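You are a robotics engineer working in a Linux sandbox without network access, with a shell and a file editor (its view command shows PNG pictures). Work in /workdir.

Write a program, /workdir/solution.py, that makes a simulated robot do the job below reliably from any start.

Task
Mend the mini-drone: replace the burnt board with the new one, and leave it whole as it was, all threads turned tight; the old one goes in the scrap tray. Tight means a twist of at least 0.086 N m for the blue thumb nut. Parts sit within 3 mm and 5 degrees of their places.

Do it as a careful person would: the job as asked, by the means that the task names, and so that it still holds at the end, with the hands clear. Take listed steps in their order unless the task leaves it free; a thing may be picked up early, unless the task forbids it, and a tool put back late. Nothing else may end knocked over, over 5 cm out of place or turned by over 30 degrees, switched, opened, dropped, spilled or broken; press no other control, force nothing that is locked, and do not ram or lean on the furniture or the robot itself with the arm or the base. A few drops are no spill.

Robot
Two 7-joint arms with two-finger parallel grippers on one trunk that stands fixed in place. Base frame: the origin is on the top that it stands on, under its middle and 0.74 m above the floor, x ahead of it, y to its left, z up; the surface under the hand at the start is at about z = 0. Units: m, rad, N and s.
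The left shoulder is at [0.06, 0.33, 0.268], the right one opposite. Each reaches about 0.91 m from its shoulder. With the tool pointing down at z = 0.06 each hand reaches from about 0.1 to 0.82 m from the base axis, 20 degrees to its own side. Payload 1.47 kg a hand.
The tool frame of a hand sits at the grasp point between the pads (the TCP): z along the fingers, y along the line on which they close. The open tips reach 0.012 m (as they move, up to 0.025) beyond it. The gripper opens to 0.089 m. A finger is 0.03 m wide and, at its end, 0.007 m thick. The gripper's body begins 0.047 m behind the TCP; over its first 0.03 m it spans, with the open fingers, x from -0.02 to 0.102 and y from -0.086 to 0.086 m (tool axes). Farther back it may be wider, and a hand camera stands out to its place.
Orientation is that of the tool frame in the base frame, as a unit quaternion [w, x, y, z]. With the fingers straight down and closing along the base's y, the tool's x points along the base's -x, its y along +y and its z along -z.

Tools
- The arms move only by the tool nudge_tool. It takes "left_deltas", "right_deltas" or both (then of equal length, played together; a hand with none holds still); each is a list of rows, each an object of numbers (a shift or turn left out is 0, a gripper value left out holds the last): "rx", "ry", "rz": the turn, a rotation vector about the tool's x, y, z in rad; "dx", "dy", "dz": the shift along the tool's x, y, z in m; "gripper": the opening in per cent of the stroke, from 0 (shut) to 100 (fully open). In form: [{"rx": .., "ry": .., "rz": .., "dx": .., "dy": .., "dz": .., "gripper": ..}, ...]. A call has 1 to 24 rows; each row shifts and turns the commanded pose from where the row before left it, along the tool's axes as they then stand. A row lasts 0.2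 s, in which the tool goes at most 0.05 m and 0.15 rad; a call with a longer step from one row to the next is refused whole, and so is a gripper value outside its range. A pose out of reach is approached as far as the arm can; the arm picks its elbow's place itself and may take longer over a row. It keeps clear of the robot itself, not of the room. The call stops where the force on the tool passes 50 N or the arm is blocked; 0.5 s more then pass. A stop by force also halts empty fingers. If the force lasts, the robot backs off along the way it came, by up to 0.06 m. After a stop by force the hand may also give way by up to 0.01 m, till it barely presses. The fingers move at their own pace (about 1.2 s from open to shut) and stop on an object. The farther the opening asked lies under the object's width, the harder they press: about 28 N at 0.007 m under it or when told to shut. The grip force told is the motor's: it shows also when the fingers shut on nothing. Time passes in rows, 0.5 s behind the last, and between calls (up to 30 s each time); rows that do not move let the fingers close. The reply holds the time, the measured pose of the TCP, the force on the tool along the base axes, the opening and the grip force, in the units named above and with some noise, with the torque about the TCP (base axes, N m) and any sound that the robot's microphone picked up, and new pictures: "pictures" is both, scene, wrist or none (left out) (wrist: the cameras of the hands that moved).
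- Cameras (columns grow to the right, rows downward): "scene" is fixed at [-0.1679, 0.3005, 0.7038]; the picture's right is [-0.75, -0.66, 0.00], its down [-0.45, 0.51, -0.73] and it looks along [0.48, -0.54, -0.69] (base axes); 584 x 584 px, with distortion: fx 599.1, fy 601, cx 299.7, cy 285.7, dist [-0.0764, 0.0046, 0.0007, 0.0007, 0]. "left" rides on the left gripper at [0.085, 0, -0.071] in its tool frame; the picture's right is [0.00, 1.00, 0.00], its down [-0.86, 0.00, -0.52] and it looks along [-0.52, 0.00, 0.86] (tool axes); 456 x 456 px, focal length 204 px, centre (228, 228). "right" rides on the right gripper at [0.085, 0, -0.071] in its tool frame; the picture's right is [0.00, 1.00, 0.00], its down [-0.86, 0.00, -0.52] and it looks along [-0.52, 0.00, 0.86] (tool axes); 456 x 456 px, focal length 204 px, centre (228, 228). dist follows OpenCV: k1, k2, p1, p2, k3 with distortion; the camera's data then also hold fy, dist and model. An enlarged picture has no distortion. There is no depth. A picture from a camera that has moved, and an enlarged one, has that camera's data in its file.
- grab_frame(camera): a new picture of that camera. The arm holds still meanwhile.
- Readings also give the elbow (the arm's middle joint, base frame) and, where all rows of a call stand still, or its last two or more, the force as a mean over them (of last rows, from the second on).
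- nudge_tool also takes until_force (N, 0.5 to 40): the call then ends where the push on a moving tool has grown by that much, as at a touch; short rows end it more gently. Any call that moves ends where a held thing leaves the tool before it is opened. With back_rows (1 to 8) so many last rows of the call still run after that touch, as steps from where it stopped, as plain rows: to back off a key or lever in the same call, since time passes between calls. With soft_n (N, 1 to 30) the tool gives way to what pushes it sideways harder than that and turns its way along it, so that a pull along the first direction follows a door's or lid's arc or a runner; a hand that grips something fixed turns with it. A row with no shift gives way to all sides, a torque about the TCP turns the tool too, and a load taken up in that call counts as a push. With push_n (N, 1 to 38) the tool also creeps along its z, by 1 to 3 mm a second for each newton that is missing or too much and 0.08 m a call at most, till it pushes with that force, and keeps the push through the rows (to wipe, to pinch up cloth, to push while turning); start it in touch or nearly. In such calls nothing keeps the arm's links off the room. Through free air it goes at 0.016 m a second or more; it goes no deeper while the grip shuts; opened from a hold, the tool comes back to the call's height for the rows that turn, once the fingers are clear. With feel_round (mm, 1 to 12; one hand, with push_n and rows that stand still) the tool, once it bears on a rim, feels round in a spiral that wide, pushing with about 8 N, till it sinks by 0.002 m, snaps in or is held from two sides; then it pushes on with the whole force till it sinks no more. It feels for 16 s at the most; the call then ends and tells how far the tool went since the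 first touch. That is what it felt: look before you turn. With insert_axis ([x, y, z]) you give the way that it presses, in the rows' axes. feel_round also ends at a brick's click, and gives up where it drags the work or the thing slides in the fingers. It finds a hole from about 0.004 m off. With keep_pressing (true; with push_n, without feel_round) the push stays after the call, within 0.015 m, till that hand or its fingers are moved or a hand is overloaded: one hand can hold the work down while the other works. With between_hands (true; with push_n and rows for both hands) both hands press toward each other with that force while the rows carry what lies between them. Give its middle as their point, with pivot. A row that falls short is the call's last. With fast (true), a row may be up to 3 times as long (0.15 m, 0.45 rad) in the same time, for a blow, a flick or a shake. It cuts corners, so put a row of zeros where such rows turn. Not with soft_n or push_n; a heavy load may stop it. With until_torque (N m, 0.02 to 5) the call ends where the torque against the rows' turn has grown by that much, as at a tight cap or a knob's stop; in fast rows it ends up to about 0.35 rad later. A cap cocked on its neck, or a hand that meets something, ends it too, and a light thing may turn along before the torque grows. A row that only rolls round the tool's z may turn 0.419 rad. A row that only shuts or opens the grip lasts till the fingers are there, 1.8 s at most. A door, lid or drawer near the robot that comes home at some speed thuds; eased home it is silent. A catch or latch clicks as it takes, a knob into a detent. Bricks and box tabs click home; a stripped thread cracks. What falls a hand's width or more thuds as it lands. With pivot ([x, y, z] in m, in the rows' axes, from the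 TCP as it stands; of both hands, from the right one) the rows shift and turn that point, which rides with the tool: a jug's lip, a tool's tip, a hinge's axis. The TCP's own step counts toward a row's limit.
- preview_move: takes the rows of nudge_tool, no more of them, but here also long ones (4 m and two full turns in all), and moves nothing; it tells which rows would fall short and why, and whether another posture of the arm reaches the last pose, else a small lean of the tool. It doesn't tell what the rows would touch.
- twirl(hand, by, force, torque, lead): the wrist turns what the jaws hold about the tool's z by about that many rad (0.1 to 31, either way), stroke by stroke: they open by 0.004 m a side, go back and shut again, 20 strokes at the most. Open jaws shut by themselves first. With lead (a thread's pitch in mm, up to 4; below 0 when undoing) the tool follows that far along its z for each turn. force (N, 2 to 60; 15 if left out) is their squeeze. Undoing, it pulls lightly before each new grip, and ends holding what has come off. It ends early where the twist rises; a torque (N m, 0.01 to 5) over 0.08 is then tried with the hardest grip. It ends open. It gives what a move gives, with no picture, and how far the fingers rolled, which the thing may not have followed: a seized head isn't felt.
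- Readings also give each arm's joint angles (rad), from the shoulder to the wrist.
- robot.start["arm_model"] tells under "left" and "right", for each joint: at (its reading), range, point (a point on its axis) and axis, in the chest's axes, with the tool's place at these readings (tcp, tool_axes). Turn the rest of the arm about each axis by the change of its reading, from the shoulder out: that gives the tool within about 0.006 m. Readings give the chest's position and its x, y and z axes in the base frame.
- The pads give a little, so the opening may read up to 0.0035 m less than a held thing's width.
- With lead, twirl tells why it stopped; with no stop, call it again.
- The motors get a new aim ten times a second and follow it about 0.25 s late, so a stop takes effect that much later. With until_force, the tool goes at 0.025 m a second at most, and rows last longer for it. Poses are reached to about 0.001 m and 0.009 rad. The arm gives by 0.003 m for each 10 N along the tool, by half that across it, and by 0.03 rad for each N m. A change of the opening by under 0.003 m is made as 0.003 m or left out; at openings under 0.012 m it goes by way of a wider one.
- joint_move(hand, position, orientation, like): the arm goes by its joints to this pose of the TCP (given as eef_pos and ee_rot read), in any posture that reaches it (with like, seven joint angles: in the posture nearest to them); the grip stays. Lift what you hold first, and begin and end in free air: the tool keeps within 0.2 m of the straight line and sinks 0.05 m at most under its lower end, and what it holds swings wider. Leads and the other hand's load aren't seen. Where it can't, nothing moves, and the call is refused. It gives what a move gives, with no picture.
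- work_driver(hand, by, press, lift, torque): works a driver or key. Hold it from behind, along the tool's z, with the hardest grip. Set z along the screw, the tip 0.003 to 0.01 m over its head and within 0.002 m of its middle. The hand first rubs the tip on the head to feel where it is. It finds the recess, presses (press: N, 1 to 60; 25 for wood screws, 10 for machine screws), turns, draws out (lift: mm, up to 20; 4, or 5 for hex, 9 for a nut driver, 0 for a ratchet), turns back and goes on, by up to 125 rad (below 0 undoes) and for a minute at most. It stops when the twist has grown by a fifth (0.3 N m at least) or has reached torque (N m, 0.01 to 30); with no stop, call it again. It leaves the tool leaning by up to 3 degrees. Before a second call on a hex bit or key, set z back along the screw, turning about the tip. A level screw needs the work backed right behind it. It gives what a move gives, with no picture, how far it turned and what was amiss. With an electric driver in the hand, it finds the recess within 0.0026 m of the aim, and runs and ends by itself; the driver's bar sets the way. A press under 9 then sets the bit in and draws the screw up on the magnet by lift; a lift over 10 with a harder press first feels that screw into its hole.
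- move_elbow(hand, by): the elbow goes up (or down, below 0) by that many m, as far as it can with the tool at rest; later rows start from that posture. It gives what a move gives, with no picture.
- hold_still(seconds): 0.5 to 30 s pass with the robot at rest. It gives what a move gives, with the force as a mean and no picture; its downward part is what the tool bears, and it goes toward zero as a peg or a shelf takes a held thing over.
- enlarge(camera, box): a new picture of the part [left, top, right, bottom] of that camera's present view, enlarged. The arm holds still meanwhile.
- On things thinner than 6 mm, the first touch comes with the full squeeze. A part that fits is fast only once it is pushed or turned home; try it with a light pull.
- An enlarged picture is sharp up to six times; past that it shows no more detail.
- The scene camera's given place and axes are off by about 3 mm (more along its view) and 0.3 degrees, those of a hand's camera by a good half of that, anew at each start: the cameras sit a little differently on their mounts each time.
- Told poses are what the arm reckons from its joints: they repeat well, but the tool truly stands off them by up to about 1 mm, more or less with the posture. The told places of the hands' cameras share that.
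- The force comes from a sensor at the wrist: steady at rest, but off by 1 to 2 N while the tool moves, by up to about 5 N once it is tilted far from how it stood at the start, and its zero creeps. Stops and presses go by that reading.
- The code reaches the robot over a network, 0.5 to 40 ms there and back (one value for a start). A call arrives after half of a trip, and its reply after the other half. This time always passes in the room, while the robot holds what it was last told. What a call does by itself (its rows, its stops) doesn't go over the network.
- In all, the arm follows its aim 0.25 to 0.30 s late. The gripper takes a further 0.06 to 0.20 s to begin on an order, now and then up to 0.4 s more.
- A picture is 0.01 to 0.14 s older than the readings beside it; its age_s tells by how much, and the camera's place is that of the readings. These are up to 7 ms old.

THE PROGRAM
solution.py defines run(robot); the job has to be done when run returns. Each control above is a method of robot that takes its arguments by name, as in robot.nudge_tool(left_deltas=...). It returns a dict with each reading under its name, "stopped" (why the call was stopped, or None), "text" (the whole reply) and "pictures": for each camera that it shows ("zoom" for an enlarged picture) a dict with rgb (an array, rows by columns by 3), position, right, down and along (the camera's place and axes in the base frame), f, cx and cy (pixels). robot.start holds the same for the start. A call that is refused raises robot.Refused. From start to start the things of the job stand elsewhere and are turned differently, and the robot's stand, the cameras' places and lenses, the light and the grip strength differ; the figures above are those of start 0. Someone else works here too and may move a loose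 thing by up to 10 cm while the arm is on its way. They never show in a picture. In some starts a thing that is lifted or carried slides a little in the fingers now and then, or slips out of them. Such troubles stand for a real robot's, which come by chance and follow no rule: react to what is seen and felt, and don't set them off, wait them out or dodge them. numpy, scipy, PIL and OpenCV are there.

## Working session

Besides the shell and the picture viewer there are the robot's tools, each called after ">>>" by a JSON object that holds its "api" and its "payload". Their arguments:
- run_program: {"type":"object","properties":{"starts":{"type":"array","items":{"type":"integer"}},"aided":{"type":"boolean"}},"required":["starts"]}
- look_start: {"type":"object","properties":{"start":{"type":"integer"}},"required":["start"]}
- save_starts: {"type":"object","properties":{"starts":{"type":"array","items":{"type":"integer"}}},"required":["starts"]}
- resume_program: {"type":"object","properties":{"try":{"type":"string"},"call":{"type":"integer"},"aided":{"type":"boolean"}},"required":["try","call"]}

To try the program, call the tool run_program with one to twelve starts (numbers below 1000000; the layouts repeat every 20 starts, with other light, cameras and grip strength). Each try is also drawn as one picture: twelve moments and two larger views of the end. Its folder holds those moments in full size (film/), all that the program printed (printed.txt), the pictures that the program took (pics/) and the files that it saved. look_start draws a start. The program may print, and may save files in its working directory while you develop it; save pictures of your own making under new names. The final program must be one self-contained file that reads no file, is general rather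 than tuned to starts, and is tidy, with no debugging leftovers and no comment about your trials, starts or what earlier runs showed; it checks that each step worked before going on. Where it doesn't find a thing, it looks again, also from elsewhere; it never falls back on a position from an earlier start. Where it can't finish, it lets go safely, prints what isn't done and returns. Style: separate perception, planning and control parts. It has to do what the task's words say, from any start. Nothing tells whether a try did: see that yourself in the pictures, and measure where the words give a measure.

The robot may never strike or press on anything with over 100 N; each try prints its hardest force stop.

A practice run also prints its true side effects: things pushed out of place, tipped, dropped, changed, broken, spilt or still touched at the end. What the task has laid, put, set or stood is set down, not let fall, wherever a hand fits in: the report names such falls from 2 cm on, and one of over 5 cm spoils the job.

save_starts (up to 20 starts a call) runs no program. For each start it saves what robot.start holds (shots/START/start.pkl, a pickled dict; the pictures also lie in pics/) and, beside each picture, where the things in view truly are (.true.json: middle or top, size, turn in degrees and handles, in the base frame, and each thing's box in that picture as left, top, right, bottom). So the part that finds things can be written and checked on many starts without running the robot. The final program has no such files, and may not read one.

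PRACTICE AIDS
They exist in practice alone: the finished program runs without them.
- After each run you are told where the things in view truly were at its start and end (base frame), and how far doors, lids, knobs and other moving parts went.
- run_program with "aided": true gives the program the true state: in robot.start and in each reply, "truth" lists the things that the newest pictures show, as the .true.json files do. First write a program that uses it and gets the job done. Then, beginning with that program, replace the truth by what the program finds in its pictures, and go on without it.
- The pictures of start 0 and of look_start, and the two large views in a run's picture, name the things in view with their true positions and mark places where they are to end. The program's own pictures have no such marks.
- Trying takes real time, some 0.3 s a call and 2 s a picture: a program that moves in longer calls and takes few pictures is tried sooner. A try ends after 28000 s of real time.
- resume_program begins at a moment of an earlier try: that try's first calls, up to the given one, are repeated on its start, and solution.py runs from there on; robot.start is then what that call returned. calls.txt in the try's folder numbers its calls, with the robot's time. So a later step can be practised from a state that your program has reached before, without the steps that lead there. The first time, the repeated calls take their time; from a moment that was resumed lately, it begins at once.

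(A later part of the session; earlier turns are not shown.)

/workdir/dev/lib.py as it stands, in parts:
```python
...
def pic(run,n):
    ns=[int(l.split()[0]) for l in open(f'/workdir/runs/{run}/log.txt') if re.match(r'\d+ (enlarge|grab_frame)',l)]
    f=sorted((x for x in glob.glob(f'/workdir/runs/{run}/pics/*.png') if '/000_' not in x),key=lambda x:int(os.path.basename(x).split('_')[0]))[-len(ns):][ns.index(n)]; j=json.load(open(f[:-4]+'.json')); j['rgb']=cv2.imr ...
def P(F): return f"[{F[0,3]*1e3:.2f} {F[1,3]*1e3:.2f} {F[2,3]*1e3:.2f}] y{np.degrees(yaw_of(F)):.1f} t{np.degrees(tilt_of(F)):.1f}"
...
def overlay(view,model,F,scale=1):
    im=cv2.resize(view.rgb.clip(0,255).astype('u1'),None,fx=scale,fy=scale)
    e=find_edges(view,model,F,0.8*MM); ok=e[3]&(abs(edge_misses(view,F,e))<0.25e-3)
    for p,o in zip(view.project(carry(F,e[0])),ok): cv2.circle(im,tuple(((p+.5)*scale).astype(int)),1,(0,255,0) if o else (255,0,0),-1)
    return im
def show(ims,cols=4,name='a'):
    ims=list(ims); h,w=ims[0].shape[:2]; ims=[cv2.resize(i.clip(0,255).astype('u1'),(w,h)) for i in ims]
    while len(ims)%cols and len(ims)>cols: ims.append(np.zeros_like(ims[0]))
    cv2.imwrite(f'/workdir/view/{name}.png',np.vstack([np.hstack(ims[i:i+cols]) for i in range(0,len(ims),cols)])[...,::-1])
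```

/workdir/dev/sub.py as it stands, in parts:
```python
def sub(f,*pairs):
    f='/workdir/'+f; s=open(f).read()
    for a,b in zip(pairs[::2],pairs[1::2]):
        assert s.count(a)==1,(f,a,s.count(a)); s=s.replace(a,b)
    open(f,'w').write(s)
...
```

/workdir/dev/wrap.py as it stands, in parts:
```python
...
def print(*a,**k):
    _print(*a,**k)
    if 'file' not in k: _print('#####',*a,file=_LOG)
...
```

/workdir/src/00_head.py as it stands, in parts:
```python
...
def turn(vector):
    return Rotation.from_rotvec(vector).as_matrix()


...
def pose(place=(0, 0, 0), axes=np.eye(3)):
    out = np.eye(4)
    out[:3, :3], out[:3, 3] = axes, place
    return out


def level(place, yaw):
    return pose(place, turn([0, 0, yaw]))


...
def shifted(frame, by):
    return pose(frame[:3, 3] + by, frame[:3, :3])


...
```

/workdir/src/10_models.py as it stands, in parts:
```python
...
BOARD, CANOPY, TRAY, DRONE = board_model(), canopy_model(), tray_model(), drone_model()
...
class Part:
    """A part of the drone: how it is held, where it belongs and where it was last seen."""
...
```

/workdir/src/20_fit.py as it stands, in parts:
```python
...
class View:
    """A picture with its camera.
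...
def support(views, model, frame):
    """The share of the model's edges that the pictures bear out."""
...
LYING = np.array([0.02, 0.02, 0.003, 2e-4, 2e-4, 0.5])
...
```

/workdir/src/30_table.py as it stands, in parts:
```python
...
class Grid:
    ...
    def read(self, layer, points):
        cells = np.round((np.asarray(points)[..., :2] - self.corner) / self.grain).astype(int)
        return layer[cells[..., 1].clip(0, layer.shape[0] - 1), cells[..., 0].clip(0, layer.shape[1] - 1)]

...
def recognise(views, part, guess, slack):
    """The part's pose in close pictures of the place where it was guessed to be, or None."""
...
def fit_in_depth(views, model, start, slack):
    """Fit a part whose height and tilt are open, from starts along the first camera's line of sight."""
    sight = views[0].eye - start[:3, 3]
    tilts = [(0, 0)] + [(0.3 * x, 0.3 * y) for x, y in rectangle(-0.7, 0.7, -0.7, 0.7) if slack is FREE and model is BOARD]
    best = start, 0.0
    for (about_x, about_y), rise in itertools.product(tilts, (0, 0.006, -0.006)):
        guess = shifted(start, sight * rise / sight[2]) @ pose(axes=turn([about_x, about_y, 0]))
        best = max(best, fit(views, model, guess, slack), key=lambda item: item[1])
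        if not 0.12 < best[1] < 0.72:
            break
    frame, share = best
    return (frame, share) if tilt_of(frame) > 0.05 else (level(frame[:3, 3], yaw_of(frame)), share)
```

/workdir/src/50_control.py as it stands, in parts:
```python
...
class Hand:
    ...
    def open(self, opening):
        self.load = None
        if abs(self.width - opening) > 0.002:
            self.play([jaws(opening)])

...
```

```bash
cd /workdir && cat src/70_job.py; cat dev/wrap.py; cat dev/x6.py; cat dev/lg2.sh dev/lib.py
```

```text
# ======================================================================================
# The job
# ======================================================================================

TIGHT = 0.11              # N m; the twist that a nut has to bear, with a margin over what is asked
SEATED = 0.0014           # a part that stops no higher than this above its seat is in
ATTEMPTS = 8              # at each step


class Repair:
    """The steps of the job."""

    def __init__(self, robot):
        self.helper = Helper(robot)
        self.hand = Hand(robot)
        self.bench = Bench(self.hand)
        self.inspected = False

    def steps_left(self):
        """The steps that are still to do, in their order, as (name, action, parts)."""
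        bench, steps = self.bench, []
        if not self.hand.mount.any():
            steps.append(("look over the table", self.look_over, ()))
        if bench.old_board.state != SCRAPPED:
            steps += [(f"take off the {part.name}", self.take_off, (part,))
                      for part in (*bench.nuts, bench.canopy) if part.state != ASIDE]
            steps.append(("scrap the burnt board", self.scrap, (bench.old_board,)))
        steps += [(f"put on the {part.name}", self.put_on, (part,)) for part in (bench.new_board, bench.canopy, *bench.nuts)
                  if not (part.mounted and bench.new_board.mounted)]
        steps += [(f"tighten the {nut.name}", self.tighten, (nut,)) for nut in bench.nuts if not nut.tight]
        return steps + [("inspect the drone", self.inspect, ())] * (not self.inspected)

    def look_over(self):
        self.helper.stow()
        self.bench.survey()
        self.bench.calibrate()

    # ---- taking and laying down

    def first_in_reach(self, poses):
        return next((tool for tool in poses[:80] if self.hand.can_reach(tool @ pose([0, 0, -0.055]), tool)), None)

    def close_in(self, part, poses):
        """Bring the open fingers around a part, at the first of the poses that the arm can take."""
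        hand = self.hand
        tool = self.first_in_reach(poses)
        if tool is None:
            raise Setback(f"the {part.name} is out of reach")
        hand.open(part.opening)
        hand.go(tool @ pose([0, 0, -0.055]))
        tool = self.bench.confirm(part) @ tool
        hand.go(tool @ pose([0, 0, -0.004 - part.model.size[2] + part.tip_height]))
        if hand.feel(tool[:3, 3] - hand.aim[:3, 3]):
            if hand.pose[2, 3] - tool[2, 3] > 0.003:
                raise Setback(f"the fingers met something by the {part.name}")
            hand.shift([0, 0, 0.001])

    def pick(self, part):
        hand, bench = self.hand, self.bench
        if part.mounted:
            bench.find_drone()
            self.close_in(part, mounted_grasps(part, bench.layout))
        else:
            bench.find(part)
            self.close_in(part, grasps(part, bench.layout))
        if part.model is NUT and part.mounted:
            self.unscrew(part)
        grip = held_as(part, hand.pose)
        if not hand.shut_on(part):
            raise Setback(f"the fingers missed the {part.name}")
        lift = np.array([0, 0, part.entry + 0.005]) if part.mounted else -0.04 * hand.pose[:3, 2]
        hand.take(part, grip)
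        bench.check_grip()
        hand.shift(lift, stride=0.008)

    def lower(self, tool, above, force=3.0):
        """Lower the load onto its place from that height; gives how far above the place it stopped."""
        hand = self.hand
        hand.go(raised(tool, above))
        hand.feel([0, 0, -above - 0.005], force)
        return hand.pose[2, 3] - tool[2, 3]

    def let_go(self, state):
        hand, part = self.hand, self.hand.load
        part.pose, part.state = hand.pose @ hand.grip, state
        hand.open(part.opening)
        hand.shift(-0.04 * hand.pose[:3, 2])

    def lay_aside(self, part):
        hand, bench = self.hand, self.bench
        radius = max(np.linalg.norm(part.model.size[:2]) / 2,
                     np.hypot(FINGER_HALF_WIDTH, part.opening / 2 + FINGER_THICKNESS)) + 0.003
        taken = [(other.pose[:2, 3], np.linalg.norm(other.model.size[:2]) / 2 + 0.01) for other in bench.loose_parts()]
        taken.append((bench.drone[:2, 3], 0.125))
        for _ in range(6):
            spot = bench.layout.spot_for(radius, bench.drone[:2, 3], taken)
            taken.append((spot, 0.01))
            tool = self.first_in_reach(set_down_poses(spot, hand.grip, tool_yaw(hand.pose), bench.layout))
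            if tool is None:
                continue
            hand.go(raised(tool, 0.045))
            bench.check_grip()
            tool = level(spot, yaw_of(tool @ hand.grip)) @ inverse(hand.grip)
            if not hand.feel([0, 0, -0.03], force=6, stride=0.005) and self.lower(tool, 0.012) < 0.005:
                self.let_go(ASIDE)
                part.pose = level([*part.pose[:2, 3], 0], yaw_of(part.pose))
                return
            hand.shift([0, 0, 0.04])
        raise Setback(f"there is no room for the {part.name}")

    def take_off(self, part):
        if not self.hand.load:
            self.pick(part)
        self.lay_aside(part)

    def scrap(self, part):
        hand, bench = self.hand, self.bench
        if not hand.load:
            self.pick(part)
        tray, _ = bench.find_tray()
        bench.check_grip()
        tool = self.first_in_reach(tray_poses(tray, hand.grip, bench.layout))
        if tool is None:
            raise Setback("the scrap tray is out of reach")
        if self.lower(tool, 0.025) > 0.008:
            raise Setback("the burnt board met the tray's rim")
        self.let_go(ASTRAY)
        if not bench.in_tray(part):
            raise Setback("the burnt board isn't seen in the tray")
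        part.state = SCRAPPED

    # ---- putting together

    def put_on(self, part):
        hand, bench = self.hand, self.bench
        if not hand.load:
            self.pick(part)
        if bench.check_grip() == np.inf or hand.grip[2, 2] > -0.99 or abs(hand.grip[1, 1]) < 0.99:
            self.lay_aside(part)
            self.pick(part)

        def seat():
            frame = bench.drone @ part.seat
            if part.model is NUT:
                frame = level(frame[:3, 3], easy_yaw(frame[:3, 3]) - tool_yaw(inverse(hand.grip)))
            return frame @ inverse(hand.grip)

        bench.find_drone(tool_yaw(seat()))
        part.rise = THREAD_LENGTH * (part.model is NUT)
        for across in np.array([[0, 0, 0], [1, 0, 0], [-1, 0, 0], [0, 1, 0], [0, -1, 0]]) * 0.9 * MM:
            hand.go(raised(seat(), part.entry + 0.008))
            if bench.check_grip() == np.inf:
                raise Setback(f"the {part.name} has shifted in the fingers")
            tool = raised(seat() @ pose(across), part.rise)
            height = self.lower(tool, part.entry - part.rise + 0.003)
            if height > SEATED:
                hand.feel([0, 0, -height - 0.004], force=6)
                height = hand.pose[2, 3] - tool[2, 3]
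            if -0.003 < height < SEATED:
                self.let_go(MOUNTED)
                return self.check_seat(part)
            if height < 0:
                break
        hand.shift([0, 0, part.entry + 0.012], stride=0.008)
        raise Setback(f"the {part.name} doesn't go onto its seat")

    def check_seat(self, part):
        aside, above, askew = self.bench.seat_error(part)
        if aside > 0.002 or above > part.rise + 0.002 or askew > np.radians(4):
            part.state = ASTRAY
            raise Setback(f"the {part.name} doesn't sit in its place")

    # ---- threads

    def stroke(self, nut, angle, bearing, pace=ROLL_ROW, **options):
        """Grip the nut, bear on it and turn it, following its thread; tells whether the turn was stopped."""
        hand = self.hand
        if not hand.shut_on(nut):
            raise Setback(f"the fingers missed the {nut.name}")
        wrist = hand.wrist
        stopped = hand.play([{"dz": bearing * GIVE}] + rolls(angle, pace), **options)
        nut.rise = float(np.clip(nut.rise + (hand.wrist - wrist) * THREAD_LEAD, 0, THREAD_LENGTH))
        nut.pose = level([*hand.pose[:2, 3], (self.bench.drone @ nut.seat)[2, 3] + nut.rise], 0)
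        hand.play([{"dz": float(hand.aim[2, 3] - plain_grasp(nut, nut.pose)[2, 3])}])
        return stopped is not None

    def unscrew(self, nut):
        """Turn the nut off its thread, till it can be lifted without the drone. Bearing on it keeps the drone still."""
        hand = self.hand
        back, forth = hand.roll_room()
        span = max(1.0, min(forth - back, 5.6))
        hand.play(rolls(forth))
        for _ in range(int(80 / span)):
            may_be_off = nut.rise == THREAD_LENGTH
            if may_be_off:
                hand.rest()
            unladen = hand.force[2]
            self.stroke(nut, -span, bearing=10)
            if may_be_off and hand.pull() > unladen - 1.0:
                return
            hand.play([jaws(nut.opening)] + rolls(span))
        raise Setback(f"the {nut.name} doesn't come off")

    def screw_down(self, nut):
        """Run the nut down its thread till it meets the canopy, and turn it tight there."""
        hand = self.hand
        back, forth = hand.roll_room()
        span = max(1.0, min(forth - back, 5.0))
        hand.play(rolls(back))
        start = hand.wrist
        for _ in range(int(70 / span)):
            near = nut.rise < 0.0012
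            if self.stroke(nut, span, bearing=5, pace=0.22 if near else ROLL_ROW, until_torque=0.09) and near:
                hand.play([jaws(nut.opening)] + rolls(hand.wrist - start))
                hand.twirl(TIGHT + 0.04)
                nut.tight = hand.shut_on(nut) and hand.meets(TIGHT)
            hand.play([jaws(nut.opening)] + rolls(hand.wrist - start))
            if nut.tight:
                nut.rise = 0.0
                return
        raise Setback(f"the {nut.name} doesn't get tight")

    def tighten(self, nut):
        bench = self.bench
        if self.helper.tool is None:
            views = bench.find_drone()
            if nut.rise == THREAD_LENGTH and recognise(views, nut, nut.pose, LYING) is None:
                nut.state = ASTRAY
                raise Setback(f"the {nut.name} isn't on its stud")
            self.stand_aside()
            self.helper.hold_down(steadying_poses(bench.drone, bench.layout)[:12])
        self.close_in(nut, screwing_grasps(nut))
        self.screw_down(nut)
        self.hand.shift([0, 0, 0.055])

    def stand_aside(self):
        """Make room for the right hand."""
        place = self.bench.drone[:3, 3] + [0, 0.17, 0.15]
        self.hand.go(tool_pose(place, easy_yaw(place) + wrist_angle(self.hand.pose)))

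    def release_drone(self):
        if self.helper.tool is not None:
            self.stand_aside()
            self.helper.stow()

    def inspect(self):
        """See that canopy and nuts sit in their places."""
        self.release_drone()
        self.bench.find_drone()
        for nut in self.bench.nuts:
            aside, above, _ = self.bench.seat_error(nut)
            if aside > 0.002 or above > 0.002:
                nut.tight = False
                raise Setback(f"the {nut.name} doesn't sit on the canopy")
        self.inspected = True

    # ---- after a setback, and at the end

    def back_off(self):
        hand = self.hand
        if not hand.load:
            hand.open(hand.width + 0.008)
        hand.shift([0, 0, max(0.0, CRUISE - hand.pose[2, 3])], stride=0.012)
        self.release_drone()

    def start_afresh(self):
        """Free the hand and look over the table again."""
        if self.hand.load:
            self.lay_aside(self.hand.load)
        self.bench.survey()

    def finish(self):
        """Set down what is still held, and leave the work."""
        hand = self.hand
        try:
            self.back_off()
            if hand.load:
                self.lay_aside(hand.load)
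        except (Trouble, hand.robot.Refused):
            if hand.load:
                hand.feel([0, 0, -hand.pose[2, 3]], stride=0.004)
                self.let_go(ASTRAY)
        hand.shift([0, 0, max(0.0, 0.2 - hand.pose[2, 3])])


def run(robot):
    repair = Repair(robot)
    setbacks = collections.Counter()
    while repair.steps_left():
        name, action, parts = repair.steps_left()[0]
        try:
            if setbacks[name]:
                repair.back_off()
            if setbacks[name] and setbacks[name] % 2 == 0:
                repair.start_afresh()
            action(*parts)
            print("done:", name)
        except (Trouble, robot.Refused) as trouble:
            print(f"{name}: {trouble}")
            setbacks[name] += 1
            if setbacks[name] >= ATTEMPTS:
                print("not done:", ", ".join(step[0] for step in repair.steps_left()))
                break
    repair.finish()

# ---- dev logging
import time as _time, pickle as _pickle
_LOG=open('log.txt','w',buffering=1); _N=[0]; _TRUTH={}
np.set_printoptions(precision=4,suppress=True,linewidth=200)
def log(*a): print(*a,file=_LOG)
def _p(F): return f"[{F[0,3]*1e3:.1f} {F[1,3]*1e3:.1f} {F[2,3]*1e3:.1f}] y{np.degrees(yaw_of(F)):.1f} t{np.degrees(tilt_of(F)):.1f}"
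class _Proxy:
    def __init__(s,r): s.r=r; s.start=r.start; s.Refused=r.Refused
    def __getattr__(s,name):
        f=getattr(s.r,name)
        def call(**kw):
            rep=f(**kw); _N[0]+=1
            rows=kw.get('left_deltas',[]); o={k:v for k,v in kw.items() if k not in('left_deltas','right_deltas','orientation','like')}
            if name=='preview_move':
                m=re.search(r'fall short.*',rep['text']); log(_N[0],'preview',len(rows),m.group(0)[:150] if m else 'ok'); return rep
            g=[round(r['gripper']) for r in rows if 'gripper' in r]
            ex=' | '.join(l for l in rep['text'].split('\n') if not l.startswith(('left_','right_','chest','t:','left joints','truth','picture')))[:260]
            if 'left_eef_pos' in rep:
                log(_N[0],name[:5],len(rows),g or '',o or '',f"t={rep['t']}",rep['left_eef_pos'],'q7',rep['left_joint angles'][6],'w',rep['left_grip_width'],'F',rep.get('left_mean force',rep['left_ft_force']),'T',rep['left_ft_torque'],ex,*((rep['right_eef_pos'],rep['right_ft_force']) if abs(rep['right_eef_pos'][2])<0.5 else ()))
            else: log(_N[0],name,o)
            for t in rep.get('truth') or []:
                if 'centre' in t and t['name'] in ('ducted frame','drone canopy','new board','burnt board','blue thumb nut') and rep.get('pictures'): log('      truth',t['name'],t['centre'],t['yaw'],t['tilt'],t['foot_top_z'])
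            return rep
        return call
def _trace(owner,name,show):
    f=getattr(owner,name)
    def g(*a,**k):
        r=f(*a,**k); log('   ',name,show(a,r)); return r
    setattr(owner,name,g)
_fit=fit
def fit(views,model,guess,slack=FREE,reach=2.5*MM,axes=np.eye(3),with_mount=False):
    F,q=_fit(views,model,guess,slack,reach,axes,with_mount)
    log('    fit',model.name,len(views),'from',_p(guess),'to',_p(F),round(float(q),2),views[0].mount*1e3 if with_mount else ''); return F,q
_trace(Bench,'check_grip',lambda a,r:(round(float(r)*1e3,2),a[0].hand.grip[:3,3]*1e3,np.degrees(np.arcsin(a[0].hand.grip[0,2])).round(1)))
_trace(Bench,'survey',lambda a,r:(_p(a[0].drone),a[0].layout.tray is not None and _p(a[0].layout.tray),a[0].layout.pad is not None and _p(a[0].layout.pad)))
_trace(Bench,'candidates',lambda a,r:[_p(f) for f in r])
_trace(Bench,'find_tray',lambda a,r:_p(r[0]))
_trace(Hand,'go',lambda a,r:((a[0].pose-a[1])[:3,3]*1e3).round(1).tolist()+((a[0].aim-a[1])[:3,3]*1e3).round(1).tolist())
_trace(Hand,'pull',lambda a,r:r)
_trace(Hand,'meets',lambda a,r:r)
_trace(Repair,'stroke',lambda a,r:(r,round(a[1].rise*1e3,2)))
_trace(Bench,'seat_error',lambda a,r:np.array(r)*[1e3,1e3,57.3])
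_trace(Repair,'lower',lambda a,r:round(r*1e3,2))
_trace(Hand,'roll_room',lambda a,r:r)
_held=held_as
def held_as(part,tool):
    g=_held(part,tool); log('    held_as',g[:3,3]*1e3,np.degrees(np.arcsin(g[0,2])).round(1)); return g
_print=print
def print(*a,**k):
    _print(*a,**k)
    if 'file' not in k: _print('#####',*a,file=_LOG)
_run=run
def run(robot):
    t=_time.time()
    _run(_Proxy(robot)); print('calls',_N[0],'wall',round(_time.time()-t))

def _run(robot):
    import random
    rnd=random.Random(int(abs(robot.start['pictures']['scene']['position'][0])*1e4))
    R=Repair(robot); hand,bench=R.hand,R.bench; R.look_over()
    NAMES={'first nut':'blue thumb nut','second nut':'blue thumb nut','canopy':'drone canopy','burnt board':'burnt board','new board':'new board'}
    known=[]
    def record(part):
        D=dict(name=part.name,mount=hand.mount,drone=bench.drone,at=hand.pose,wide=[],tiles=[],close=[]); T={}
        def keep(r):
            for t in r.get('truth') or []:
                if 'centre' in t: T[(t['name'],tuple(t['centre']))]=t
        def pic(r,key):
            keep(r); p=dict(r['pictures'][key]); p['hidden']=hand.hidden(); return p
        hand.shift([0,0,max(0,CRUISE-hand.pose[2,3])]); hand.open(STROKE)
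        for place,yaw in SURVEYS[0]:
            hand.go(tool_pose(place,yaw)); D['wide'].append(pic(robot.grab_frame(camera='left'),'left'))
            D['tiles'].append(pic(robot.enlarge(camera='left',box=[114,40,342,268]),'zoom'))
        keep(robot.grab_frame(camera='scene'))
        mine=[t for (n,c),t in T.items() if n==NAMES[part.name] and all(np.linalg.norm(np.subtract(c,k))>0.004 for k in known+[carry(n_.pose,[0,0,.006]) for n_ in bench.nuts if n_.mounted])]
        D['truth']=list(T.values()); D['mine']=mine[0] if mine else None
        if mine:
            t=mine[0]; known.append(t['centre']); c=np.array(t['centre'])
            rel=carry(inverse(bench.drone),c)
            print('DROP',part.name,t['centre'],'tilt',t['tilt'],'rel drone',(rel[:2]*1e3).round(),'hand z',D['at'][2,3].round(3),'dist',round(flat_gap(c,D['at'][:2,3]),3))
            for pair in lookouts(c,tool_yaw(hand.pose),bench.layout)[:12]:
                if hand.can_reach(*pair):
                    for stop in pair:
                        hand.go(stop,within=0.03); v=hand.look_at(c,part.model.size[0]+0.06)
                        D['close'].append(dict(rgb=v.rgb.astype('u1'),position=v.told[:3,3],right=v.told[:3,0],down=v.told[:3,1],along=v.told[:3,2],f=v.focal[0],cx=v.centre[0]+.5,cy=v.centre[1]+.5,hidden=hand.hidden()))
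                    break
        else: print('DROP',part.name,'not seen')
        _pickle.dump(D,open(part.name.replace(' ','_')+'.pkl','wb'))
    def drop(part,goal):
        rows=rows_along(route(hand.aim,goal),0.025); k=rnd.randrange(max(1,len(rows)-2))
        rows=rows[:k+3]; rows[k]={**rows[k],**jaws(part.opening)}; hand.load=None; part.state=ASTRAY
        hand.play(rows); log('dropped at row',k,len(rows)); record(part)
    for part in (*bench.nuts,bench.canopy,bench.old_board,bench.new_board):
        try:
            R.pick(part)
            if part is bench.old_board: goal=tool_pose(bench.layout.tray[:3,3]+[0,0,.11],tool_yaw(hand.pose))
            elif part is bench.new_board: goal=tool_pose(bench.drone[:3,3]+[0,0,.11],tool_yaw(hand.pose))
            else:
                spot=bench.layout.spot_for(0.03,bench.drone[:2,3],[(bench.drone[:2,3],0.125)]+[(np.array(k),0.05) for k in known])
                goal=tool_pose(spot+[0,0,0.075],tool_yaw(hand.pose))
            drop(part,goal)
        except (Trouble,robot.Refused) as e:
            print('FAIL',part.name,e); R.back_off()
            if part.mounted: break
#!/bin/sh
# lg2.sh RUN FROMCALL NLINES [regex of truth names to keep] : compact log
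awk -v a="$2" '$1==a{p=1} p' runs/$1/log.txt | sed 's/stops so far: [0-9]*, the hardest at [0-9]* N//; s/; the commanded pose is now the measured one//; s/ T \[[^]]*\]//; s/np.float64//' | grep -v ' preview [0-9]* ok' | awk -v keep="${4:-NONE}" '/^ +truth/{ if($0 !~ keep) next; if(seen[$0]++) next } {print}' | head -$3 | cut -c1-${5:-170}
import json,glob,sys,pickle,os
for _f in sorted(glob.glob('/workdir/src/*.py')): exec(open(_f).read())
np.set_printoptions(precision=2,suppress=True,linewidth=190)
def pic(run,n):
    ns=[int(l.split()[0]) for l in open(f'/workdir/runs/{run}/log.txt') if re.match(r'\d+ (enlarge|grab_frame)',l)]
    f=sorted((x for x in glob.glob(f'/workdir/runs/{run}/pics/*.png') if '/000_' not in x),key=lambda x:int(os.path.basename(x).split('_')[0]))[-len(ns):][ns.index(n)]; j=json.load(open(f[:-4]+'.json')); j['rgb']=cv2.imread(f)[...,::-1].copy(); return j
def P(F): return f"[{F[0,3]*1e3:.2f} {F[1,3]*1e3:.2f} {F[2,3]*1e3:.2f}] y{np.degrees(yaw_of(F)):.1f} t{np.degrees(tilt_of(F)):.1f}"
def calls(run):
    out={}
    for l in open(f'/workdir/runs/{run}/log.txt'):
        m=re.match(r'(\d+) .*t=([\d.]+) (\[[^\]]*\])',l)
        if m: out[int(m.group(1))]=np.array(eval(m.group(3)))
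    return out
def overlay(view,model,F,scale=1):
    im=cv2.resize(view.rgb.clip(0,255).astype('u1'),None,fx=scale,fy=scale)
    e=find_edges(view,model,F,0.8*MM); ok=e[3]&(abs(edge_misses(view,F,e))<0.25e-3)
    for p,o in zip(view.project(carry(F,e[0])),ok): cv2.circle(im,tuple(((p+.5)*scale).astype(int)),1,(0,255,0) if o else (255,0,0),-1)
    return im
def show(ims,cols=4,name='a'):
    ims=list(ims); h,w=ims[0].shape[:2]; ims=[cv2.resize(i.clip(0,255).astype('u1'),(w,h)) for i in ims]
    while len(ims)%cols and len(ims)>cols: ims.append(np.zeros_like(ims[0]))
    cv2.imwrite(f'/workdir/view/{name}.png',np.vstack([np.hstack(ims[i:i+cols]) for i in range(0,len(ims),cols)])[...,::-1])
```

```bash
cd /workdir && cat runs/018_start14/printed.txt | tail -8; dev/lg2.sh 018_start14 1 80 'canopy' 200
```

```text
    R=Repair(robot); hand,bench=R.hand,R.bench; R.look_over()
                                                ~~~~~~~~~~~^^
  File "solution.py", line 1375, in look_over
    self.bench.calibrate()
    ~~~~~~~~~~~~~~~~~~~~^^
  File "solution.py", line 1289, in calibrate
    raise Setback("the canopy isn't in every picture")
<run_path>.Setback: the canopy isn't in every picture
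1 hold_ 0  {'seconds': 0.5} t=1.0 [0.4626, -0.0162, 0.3444] q7 -2.393 w 0.0889 F [-0.02, -0.06, -0.07]  [0.3911, -0.3709, 0.2638] [0.0, 0.0, 0.0]
2 grab_frame {'camera': 'left'}
      truth drone canopy [0.291, -0.127, 0.043] -90.0 0 [0.033, 0.053]
3 joint 0  {'hand': 'right', 'position': [0.298, -0.33, 0.87]} t=4.7 [0.4626, -0.0163, 0.3444] q7 -2.393 w 0.0889 F [0.0, -0.1, -0.1] 
4 nudge 16   t=8.5 [0.2999, -0.0501, 0.3301] q7 -0.6 w 0.0889 F [0.16, -0.17, -0.04] 
    go [-0.1, -0.1, 0.1, -0.0, -0.0, 0.0]
5 grab_frame {'camera': 'left'}
6 nudge 16   t=12.2 [0.3299, -0.0795, 0.3301] q7 1.002 w 0.0889 F [0.05, -0.23, -0.31] 
    go [-0.1, 0.5, 0.1, -0.0, 0.1, 0.0]
7 grab_frame {'camera': 'left'}
    survey ('[286.5 -125.0 33.0] y180.0 t0.0', '[226.5 -301.3 12.0] y86.8 t0.0', '[230.8 59.5 8.0] y93.7 t0.0')
9 nudge 11   t=17.8 [0.2262, -0.1244, 0.1533] q7 1.295 w 0.0889 F [0.11, -0.7, -0.36] 
    go [-0.3, 0.6, 0.3, -0.1, 0.1, 0.1]
10 enlarge {'camera': 'left', 'box': [150, 62, 307, 219]}
11 nudge 7   t=19.7 [0.2864, -0.1247, 0.1532] q7 1.208 w 0.0889 F [0.13, -0.18, -0.21] 
    go [-0.1, 0.3, 0.2, -0.0, 0.1, 0.0]
12 enlarge {'camera': 'left', 'box': [162, 140, 295, 273]}
    fit canopy 1 from [288.4 -125.8 33.0] y180.0 t0.0 to [289.5 -125.7 33.0] y179.7 t0.0 0.73 
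    fit canopy 2 from [289.5 -125.7 33.0] y179.7 t0.0 to [289.6 -125.8 33.9] y179.8 t0.0 0.88 
13 nudge 9   t=22.1 [0.2901, -0.1254, 0.1282] q7 1.677 w 0.0889 F [0.18, -0.28, -0.03] 
    go [0.5, 0.4, 0.2, 0.1, 0.1, 0.0]
14 enlarge {'camera': 'left', 'box': [162, 159, 294, 291]}
15 nudge 17   t=26.1 [0.2894, -0.1259, 0.1285] q7 0.171 w 0.0889 F [0.19, -0.36, -0.1] 
    go [-0.2, -0.1, 0.5, -0.1, -0.0, 0.1]
16 enlarge {'camera': 'left', 'box': [162, 159, 294, 291]}
17 nudge 17   t=30.1 [0.2894, -0.126, 0.1282] q7 -1.316 w 0.0889 F [-0.08, -0.47, -0.46] 
    go [-0.2, -0.2, 0.2, -0.1, -0.1, 0.0]
18 enlarge {'camera': 'left', 'box': [161, 159, 293, 291]}
    fit canopy 1 from [288.5 -126.0 33.0] y180.0 t0.0 to [289.5 -125.7 33.0] y179.7 t0.0 0.73 
    fit canopy 1 from [289.5 -125.7 33.0] y179.7 t0.0 to [289.6 -125.7 33.7] y179.8 t0.0 0.82 
    fit canopy 1 from [286.7 -126.0 33.0] y180.0 t0.0 to [289.1 -125.8 33.0] y179.7 t0.0 0.79 
    fit canopy 1 from [289.1 -125.8 33.0] y179.7 t0.0 to [289.7 -125.9 34.1] y179.8 t0.0 0.96 
    fit canopy 1 from [285.2 -128.4 33.0] y180.0 t0.0 to [282.5 -128.6 33.0] y179.8 t0.0 0.54 
    fit canopy 1 from [282.5 -128.6 33.0] y179.8 t0.0 to [283.0 -128.5 33.8] y179.8 t0.0 0.54 
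    fit canopy 1 from [285.5 -127.1 39.0] y179.8 t0.0 to [284.1 -128.3 35.9] y179.8 t0.0 0.5 
    fit canopy 1 from [279.5 -130.1 27.0] y179.8 t0.0 to [279.2 -129.3 26.9] y179.8 t0.0 0.34 
    fit canopy 1 from [289.1 -123.3 33.0] y180.0 t0.0 to [291.2 -125.5 33.0] y179.6 t0.0 0.71 
    fit canopy 1 from [291.2 -125.5 33.0] y179.6 t0.0 to [291.5 -126.1 34.1] y179.8 t0.0 0.87 
    fit canopy 1 from [294.2 -126.3 33.0] y180.0 t0.0 to [291.8 -126.4 33.0] y179.9 t0.0 0.67 
    fit canopy 1 from [291.8 -126.4 33.0] y179.9 t0.0 to [291.5 -126.4 33.6] y179.8 t0.0 0.68 
    fit canopy 1 from [289.0 -127.8 39.0] y179.9 t0.0 to [291.4 -126.5 33.7] y179.8 t0.0 0.66 
    fit canopy 1 from [294.7 -125.0 27.0] y179.9 t0.0 to [294.9 -125.9 27.4] y179.8 t0.0 0.39 
```

```bash
cd /workdir && for s in 4 8 10 11 12 15 18; do echo == $s; grep -h 'truth ducted' runs/018_start$s/log.txt | uniq | awk '{print $4,$5,$6,$7,$8}' | uniq | tr '\n' ';' | cut -c1-600; echo; done; grep -h '^    go' runs/018_start*/log.txt | python -c "
import sys,numpy as np
A=np.array([eval(l.split('go',1)[1]) for l in sys.stdin]); print(len(A)); 
for q in (50,90,99,100): print(q,np.percentile(np.abs(A),q,axis=0))
"
```

```text
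== 4
[0.188, -0.147, 0.03] -90.0 0;[0.188, -0.148, 0.03] -89.0 0;[0.189, -0.149, 0.03] -86.0 0;[0.207, -0.111, 0.03] -86.0 0;

== 8
[0.288, -0.127, 0.03] -93.0 0;[0.289, -0.125, 0.03] -90.0 0;[0.289, -0.128, 0.03] -81.0 0;[0.29, -0.128, 0.03] -81.0 0;[0.289, -0.127, 0.03] -81.0 0;

== 10
[0.244, -0.125, 0.03] -84.0 0;[0.244, -0.124, 0.03] -82.0 0;[0.246, -0.131, 0.03] -66.0 0;[0.246, -0.132, 0.03] -66.0 0;

== 11
[0.267, -0.115, 0.03] -98.0 0;[0.268, -0.114, 0.03] -96.0 0;[0.269, -0.116, 0.03] -92.0 0;[0.269, -0.117, 0.03] -92.0 0;[0.268, -0.116, 0.03] -92.0 0;

== 12
[0.229, -0.12, 0.03] -98.0 0;[0.229, -0.12, 0.03] -97.0 0;[0.229, -0.121, 0.03] -96.0 0;

== 15
[0.211, -0.156, 0.03] -88.0 0;[0.21, -0.155, 0.03] -86.0 0;

== 18
[0.281, -0.118, 0.03] -97.0 0;[0.281, -0.118, 0.03] -94.0 0;[0.281, -0.119, 0.03] -92.0 0;

292
50 [0.2 0.2 0.3 0.1 0.1 0.1]
90 [0.6 0.6 0.9 0.1 0.1 0.2]
99 [0.9 0.9 1.3 0.2 0.2 0.3]
100 [1.6 1.  1.5 0.4 0.3 0.4]
```

```bash
cd /workdir && cat runs/018_start10/printed.txt | head; grep -n 'truth ducted\|stroke\|pull\|#####\|dropped' runs/018_start10/log.txt | uniq -f1 | cut -c1-120 | head -70
```

```text
DROP first nut [0.357, 0.006, 0.006] tilt 180 rel drone [-126. -118.] hand z 0.095 dist 0.024
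DROP second nut [0.354, -0.27, 0.006] tilt 0 rel drone [-89. 158.] hand z 0.074 dist 0.007
DROP canopy [0.267, -0.07, 0.043] tilt 0 rel drone [-44. -48.] hand z 0.134 dist 0.056
FAIL burnt board the fingers met something by the burnt board
calls 197 wall 680
3:      truth ducted frame [0.244, -0.125, 0.03] -84.0 0 [0.0, 0.061]
132:    stroke (False, 0.59)
137:    stroke (False, 1.18)
142:    stroke (False, 1.77)
147:    stroke (False, 2.37)
152:    stroke (False, 2.96)
157:    stroke (False, 3.55)
162:    stroke (False, 4.0)
172:    pull -0.04
176:      truth ducted frame [0.244, -0.124, 0.03] -82.0 0 [0.0, 0.061]
186:dropped at row 9 12
193:      truth ducted frame [0.244, -0.124, 0.03] -82.0 0 [0.0, 0.061]
229:##### DROP first nut [0.357, 0.006, 0.006] tilt 180 rel drone [-126. -118.] hand z 0.095 dist 0.024
234:      truth ducted frame [0.244, -0.124, 0.03] -82.0 0 [0.0, 0.061]
293:    stroke (False, 0.59)
298:    stroke (False, 1.18)
303:    stroke (False, 1.77)
308:    stroke (False, 2.37)
313:    stroke (False, 2.96)
318:    stroke (False, 3.55)
323:    stroke (False, 4.0)
333:    pull 0.3
337:      truth ducted frame [0.246, -0.131, 0.03] -66.0 0 [0.0, 0.061]
347:dropped at row 9 12
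355:      truth ducted frame [0.246, -0.131, 0.03] -66.0 0 [0.0, 0.061]
391:##### DROP second nut [0.354, -0.27, 0.006] tilt 0 rel drone [-89. 158.] hand z 0.074 dist 0.007
396:      truth ducted frame [0.246, -0.131, 0.03] -66.0 0 [0.0, 0.061]
461:dropped at row 4 7
467:      truth ducted frame [0.246, -0.132, 0.03] -66.0 0 [0.0, 0.061]
503:##### DROP canopy [0.267, -0.07, 0.043] tilt 0 rel drone [-44. -48.] hand z 0.134 dist 0.056
508:      truth ducted frame [0.246, -0.132, 0.03] -66.0 0 [0.0, 0.061]
561:##### FAIL burnt board the fingers met something by the burnt board
564:##### calls 197 wall 680
```

```bash
cd /workdir && sed -n 230,345p runs/018_start10/log.txt | sed 's/stops so far: [0-9]*, the hardest at [0-9]* N//; s/np.float64//' | grep -v 'preview [0-9]* ok\|truth [nb][eu]' | cut -c1-210
```

```text
83 nudge 12   t=145.3 [0.2976, 0.0059, 0.116] q7 0.949 w 0.0884 F [-0.25, -0.21, -0.03] T [-0.01, -0.04, 0.0] 
    go [0.6, 0.0, 0.0, 0.1, 0.0, -0.0]
84 enlarge {'camera': 'left', 'box': [181, 93, 273, 185]}
      truth ducted frame [0.244, -0.124, 0.03] -82.0 0 [0.0, 0.061]
      truth drone canopy [0.245, -0.124, 0.043] -82.0 0 [0.033, 0.053]
      truth blue thumb nut [0.357, 0.006, 0.006] 145.0 180 [0.0, 0.012]
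      truth blue thumb nut [0.275, -0.12, 0.059] -82.0 0 [0.053, 0.065]
85 nudge 7   t=147.3 [0.357, 0.0065, 0.1156] q7 0.819 w 0.0884 F [-0.09, 0.06, 0.11] T [-0.01, -0.04, 0.0] 
    go [0.0, 0.5, -0.4, 0.0, 0.1, -0.1]
86 enlarge {'camera': 'left', 'box': [188, 167, 266, 245]}
      truth ducted frame [0.244, -0.124, 0.03] -82.0 0 [0.0, 0.061]
      truth drone canopy [0.245, -0.124, 0.043] -82.0 0 [0.033, 0.053]
      truth blue thumb nut [0.357, 0.006, 0.006] 145.0 180 [0.0, 0.012]
      truth blue thumb nut [0.275, -0.12, 0.059] -82.0 0 [0.053, 0.065]
88 nudge 13   t=150.4 [0.1843, -0.1259, 0.153] q7 1.312 w 0.0884 F [-0.52, 0.05, 0.05] T [-0.02, -0.07, 0.0] 
    go [-0.3, -0.4, 0.0, -0.1, -0.1, 0.0]
89 enlarge {'camera': 'left', 'box': [148, 61, 305, 218]}
      truth ducted frame [0.244, -0.124, 0.03] -82.0 0 [0.0, 0.061]
      truth drone canopy [0.245, -0.124, 0.043] -82.0 0 [0.033, 0.053]
      truth blue thumb nut [0.357, 0.006, 0.006] 145.0 180 [0.0, 0.012]
      truth blue thumb nut [0.275, -0.12, 0.059] -82.0 0 [0.053, 0.065]
90 nudge 7   t=152.4 [0.2442, -0.1249, 0.153] q7 1.173 w 0.0884 F [-0.4, -0.18, 0.18] T [0.04, -0.1, -0.01] 
    go [-0.4, 0.5, 0.0, -0.1, 0.1, 0.0]
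91 enlarge {'camera': 'left', 'box': [161, 139, 294, 272]}
      truth ducted frame [0.244, -0.124, 0.03] -82.0 0 [0.0, 0.061]
      truth drone canopy [0.245, -0.124, 0.043] -82.0 0 [0.033, 0.053]
      truth blue thumb nut [0.357, 0.006, 0.006] 145.0 180 [0.0, 0.012]
      truth blue thumb nut [0.275, -0.12, 0.059] -82.0 0 [0.053, 0.065]
    fit canopy 1 from [243.4 -125.0 33.0] y-172.3 t0.0 to [244.6 -125.0 33.0] y-172.2 t0.0 0.98 
    fit canopy 2 from [244.6 -125.0 33.0] y-172.2 t0.0 to [244.6 -124.8 33.5] y-172.3 t0.0 0.89 
    fit canopy 2 from [244.6 -124.8 33.0] y-172.3 t0.0 to [244.4 -124.9 33.0] y-172.3 t0.0 0.78 
93 nudge 1 [29]  t=154.1 [0.2442, -0.1249, 0.1529] q7 1.173 w 0.0264 F [-0.62, -0.2, 0.16] T [0.03, -0.09, -0.01] 
94 nudge 15   t=157.6 [0.2748, -0.1213, 0.1349] q7 -0.307 w 0.0264 F [-0.29, -0.18, 0.27] T [0.04, -0.03, 0.01] 
    go [-0.3, -0.5, -0.6, -0.1, -0.1, -0.2]
95 enlarge {'camera': 'left', 'box': [188, 186, 264, 262]}
      truth ducted frame [0.244, -0.124, 0.03] -82.0 0 [0.0, 0.061]
      truth drone canopy [0.245, -0.124, 0.043] -82.0 0 [0.033, 0.053]
      truth blue thumb nut [0.357, 0.006, 0.006] 145.0 180 [0.0, 0.012]
      truth blue thumb nut [0.275, -0.12, 0.059] -82.0 0 [0.053, 0.065]
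    fit thumb nut 1 from [275.1 -120.8 53.0] y-172.3 t0.0 to [275.0 -120.6 53.0] y-172.3 t0.0 0.92 
96 nudge 6   t=159.4 [0.2745, -0.1205, 0.0943] q7 -0.304 w 0.0264 F [-0.15, -0.34, 0.19] T [0.03, -0.03, 0.01] 
    go [-0.5, 0.1, 0.2, -0.1, 0.0, 0.0]
97 nudge 10  {'until_force': 3.0} t=162.0 [0.2747, -0.1209, 0.0799] q7 -0.319 w 0.0264 F [-0.4, 0.1, 0.2] T [-0.02, -0.06, 0.01] 
98 preview 24 fall short: row 18, 19, 20, 21, 22, 23, 24 (row 18: the arm would meet the robot's body; short by 0.0 m and 0.262 rad; another posture of the arm reac
99 preview 24 fall short: row 16, 17, 18, 19, 20, 21, 22, 23, 24 (row 16: joint 7 at its end (1 is at the shoulder); short by 0.0 m and 0.262 rad; another posture o
    roll_room [-3.169, 2.531]
100 nudge 7   t=163.9 [0.2742, -0.1213, 0.0795] q7 -2.73 w 0.0264 F [-0.3, 0.5, 0.0] T [-0.06, -0.05, 0.0] 
101 nudge 1 [0]  t=165.3 [0.2746, -0.1212, 0.0794] q7 -2.721 w 0.0159 F [-0.05, 0.06, 0.02] T [-0.02, -0.03, 0.0] 
102 nudge 15   t=168.9 [0.2752, -0.1215, 0.0797] q7 2.58 w 0.0159 F [-1.2, 1.2, 6.2] T [-0.02, 0.07, -0.01] 
103 nudge 1   t=170.4 [0.275, -0.1207, 0.0799] q7 2.583 w 0.0159 F [0.0, 0.1, 0.0] T [-0.01, -0.03, -0.01] 
    stroke (False, 0.59)
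104 nudge 15 [29]  t=175.2 [0.2753, -0.1215, 0.0806] q7 -2.735 w 0.0255 F [-0.5, 0.1, 0.1] T [-0.02, -0.08, -0.01] 
105 nudge 1 [0]  t=176.6 [0.2751, -0.1215, 0.0807] q7 -2.735 w 0.0157 F [-0.87, -0.13, 0.62] T [-0.04, -0.04, 0.0] 
106 nudge 15   t=180.1 [0.2771, -0.121, 0.0808] q7 2.578 w 0.0157 F [1.3, -0.4, 6.9] T [-0.05, -0.04, -0.02] 
107 nudge 1   t=180.9 [0.276, -0.1198, 0.0806] q7 2.578 w 0.0157 F [1.2, -0.7, 2.1] T [0.03, -0.07, 0.01] 
    stroke (False, 1.18)
108 nudge 15 [29]  t=185.3 [0.2751, -0.1209, 0.0809] q7 -2.737 w 0.0255 F [-0.2, 0.0, 0.2] T [-0.01, -0.02, 0.01] 
109 nudge 1 [0]  t=186.4 [0.2751, -0.1208, 0.0809] q7 -2.728 w 0.0159 F [0.22, 0.17, 0.49] T [0.05, -0.03, -0.01] 
110 nudge 15   t=190.0 [0.277, -0.1217, 0.0808] q7 2.581 w 0.0159 F [1.4, -0.8, 7.0] T [-0.01, -0.04, -0.02] 
111 nudge 1   t=191.6 [0.2744, -0.1214, 0.0817] q7 2.581 w 0.0159 F [-0.3, 0.0, -0.3] T [0.02, -0.12, 0.0] 
    stroke (False, 1.77)
112 nudge 15 [29]  t=196.1 [0.2755, -0.1208, 0.0824] q7 -2.754 w 0.0255 F [-0.2, -0.1, 0.3] T [0.02, -0.03, 0.01] 
113 nudge 1 [0]  t=197.5 [0.2754, -0.1209, 0.0824] q7 -2.754 w 0.0159 F [-0.25, -0.28, 0.51] T [0.04, -0.01, 0.0] 
114 nudge 15   t=201.1 [0.2775, -0.121, 0.082] q7 2.56 w 0.0157 F [1.6, -0.4, 7.1] T [-0.01, -0.12, 0.0] 
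115 nudge 1   t=201.8 [0.2762, -0.1201, 0.082] q7 2.56 w 0.0157 F [0.7, 0.0, 1.4] T [0.05, -0.05, 0.01] 
    stroke (False, 2.37)
116 nudge 15 [29]  t=205.6 [0.2744, -0.1205, 0.0823] q7 -2.745 w 0.0255 F [0.0, -0.3, -0.1] T [0.04, 0.0, 0.01] 
117 nudge 1 [0]  t=206.8 [0.2749, -0.1203, 0.0824] q7 -2.747 w 0.0157 F [0.33, 0.43, 0.28] T [0.01, -0.05, 0.0] 
118 nudge 15   t=210.3 [0.2766, -0.1215, 0.0827] q7 2.555 w 0.0157 F [0.5, -0.7, 6.1] T [-0.01, -0.13, -0.01] 
119 nudge 1   t=211.1 [0.2757, -0.1203, 0.0827] q7 2.553 w 0.0157 F [0.5, -0.5, 1.1] T [-0.05, -0.13, 0.02] 
    stroke (False, 2.96)
120 nudge 15 [29]  t=215.0 [0.2752, -0.1206, 0.0832] q7 -2.766 w 0.0255 F [-0.2, -0.3, 0.2] T [0.04, -0.03, 0.0] 
121 nudge 1 [0]  t=216.4 [0.2754, -0.1205, 0.0832] q7 -2.766 w 0.0159 F [0.2, 0.04, 0.34] T [0.03, -0.02, 0.0] 
122 nudge 15   t=220.0 [0.2764, -0.1223, 0.084] q7 2.553 w 0.0159 F [0.8, -0.9, 7.2] T [-0.03, -0.04, -0.01] 
123 nudge 1   t=220.7 [0.2754, -0.1207, 0.0837] q7 2.552 w 0.0159 F [0.5, -0.4, 1.6] T [0.0, -0.05, 0.02] 
    stroke (False, 3.55)
124 nudge 15 [29]  t=224.8 [0.2752, -0.1205, 0.084] q7 -2.763 w 0.0261 F [-0.1, 0.0, 0.4] T [-0.01, 0.0, 0.0] 
125 nudge 1 [0]  t=226.2 [0.2753, -0.1205, 0.084] q7 -2.763 w 0.0159 F [0.33, 0.15, 0.42] T [0.0, -0.01, 0.0] 
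126 nudge 15   t=229.8 [0.2759, -0.1229, 0.0845] q7 2.541 w 0.0159 F [0.7, -1.3, 6.8] T [0.06, -0.05, 0.0] 
127 nudge 1   t=230.5 [0.2749, -0.1208, 0.0844] q7 2.541 w 0.0159 F [0.1, -1.1, 1.0] T [0.02, -0.03, 0.0] 
    stroke (False, 4.0)
128 nudge 15 [29]  t=234.6 [0.275, -0.1212, 0.0841] q7 -2.782 w 0.0261 F [-0.3, -0.4, 0.0] T [0.04, -0.04, 0.01] 
129 hold_ 0  {'seconds': 0.5} t=235.6 [0.2752, -0.1212, 0.084] q7 -2.779 w 0.0261 F [-0.09, 0.03, 0.18] T [0.0, -0.02, 0.01] 
130 nudge 1 [0]  t=236.9 [0.2752, -0.1212, 0.084] q7 -2.777 w 0.0157 F [-0.1, 0.07, 0.2] T [-0.01, -0.01, 0.01] 
131 nudge 15   t=240.5 [0.276, -0.1221, 0.084] q7 2.536 w 0.0157 F [-0.2, -0.6, 6.2] T [0.07, 0.01, 0.01] 
132 nudge 1   t=241.3 [0.2747, -0.1205, 0.084] q7 2.538 w 0.0157 F [0.4, -0.9, 1.0] T [0.03, -0.02, 0.01] 
    stroke (False, 4.0)
133 nudge 6   t=243.0 [0.2745, -0.1204, 0.0878] q7 2.541 w 0.0157 F [-0.29, -0.19, 0.33] T [0.03, -0.04, 0.01] 
134 hold_ 0  {'seconds': 0.5} t=244.0 [0.2745, -0.1204, 0.0878] q7 2.541 w 0.0157 F [-0.32, -0.21, 0.3] T [0.04, -0.05, 0.01] 
135 nudge 2   t=245.0 [0.2747, -0.1205, 0.0847] q7 2.538 w 0.0157 F [-0.2, 0.0, 0.2] T [0.0, -0.03, 0.01] 
    pull 0.3
    held_as [-1.596   0.     27.7045] -0.2
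136 nudge 1 [0]  t=245.8 [0.2746, -0.1205, 0.0848] q7 2.538 w 0.0157 F [-0.25, 0.06, 0.21] T [-0.01, -0.04, 0.01] 
137 enlarge {'camera': 'left', 'box': [189, 232, 265, 308]}
      truth ducted frame [0.246, -0.131, 0.03] -66.0 0 [0.0, 0.061]
      truth drone canopy [0.246, -0.131, 0.043] -66.0 0 [0.033, 0.053]
      truth blue thumb nut [0.357, 0.006, 0.006] 145.0 180 [0.0, 0.012]
      truth blue thumb nut [0.275, -0.119, 0.064] -41.0 0 [0.058, 0.07]
    fit thumb nut 1 from [274.5 -122.1 56.9] y-86.7 t0.1 to [274.5 -121.2 56.3] y-86.7 t3.5 0.54 
    check_grip (0.0, array([-1.596 ,  0.    , 27.7045]), (-0.2))
138 nudge 3   t=246.9 [0.2746, -0.1204, 0.0974] q7 2.555 w 0.0157 F [-0.3, -0.1, -0.1] T [0.02, -0.05, 0.01] 
```

```bash
cd /workdir && cat dev/sub.py && cat > dev/ed.py <<'EOF'
exec(open('dev/sub.py').read())
sub('src/30_table.py','''    best = start, 0.0
    for (about_x, about_y), rise in itertools.product(tilts, (0, 0.006, -0.006)):
        guess = shifted(start, sight * rise / sight[2]) @ pose(axes=turn([about_x, about_y, 0]))
''','''    slots = (0, 0.006, -0.006) if model is CANOPY else (0,)      # its vents look alike one pitch on
    best = start, 0.0
    for (about_x, about_y), rise, along in itertools.product(tilts, (0, 0.006, -0.006), slots):
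        guess = shifted(start, sight * rise / sight[2]) @ pose([along, 0, 0], turn([about_x, about_y, 0]))
''')
EOF
python dev/ed.py && cat > dev/t1.py <<'EOF'
exec(open('/workdir/dev/lib.py').read())
c=Part("canopy", CANOPY); c.pose=level([.2896,-.1258,.0339],np.radians(179.8))
ims=[]
for n in (10,12,14,16,18):
    v=View(pic('018_start14',n)); F=recognise([v],c,c.pose,LYING); print(n,P(F) if F is not None else None, support([v],CANOPY,F)); ims.append(overlay(v,CANOPY,F))
show(ims,3)
EOF
python dev/t1.py
```

```text
def sub(f,*pairs):
    f='/workdir/'+f; s=open(f).read()
    for a,b in zip(pairs[::2],pairs[1::2]):
        assert s.count(a)==1,(f,a,s.count(a)); s=s.replace(a,b)
    open(f,'w').write(s)
def between(f,a,b,new):
    f='/workdir/'+f; s=open(f).read(); i=s.index(a); j=s.index(b,i) if b else len(s)
    open(f,'w').write(s[:i]+new+s[j:])
10 [289.65 -125.70 33.67] y179.8 t0.0 0.8155339805825242
12 [289.70 -125.85 34.06] y179.8 t0.0 0.9607843137254902
14 [289.13 -128.48 34.13] y179.8 t0.0 0.6487804878048781
16 [291.54 -126.09 34.09] y179.8 t0.0 0.8774509803921569
18 [291.48 -128.44 33.65] y179.8 t0.0 0.946078431372549
```

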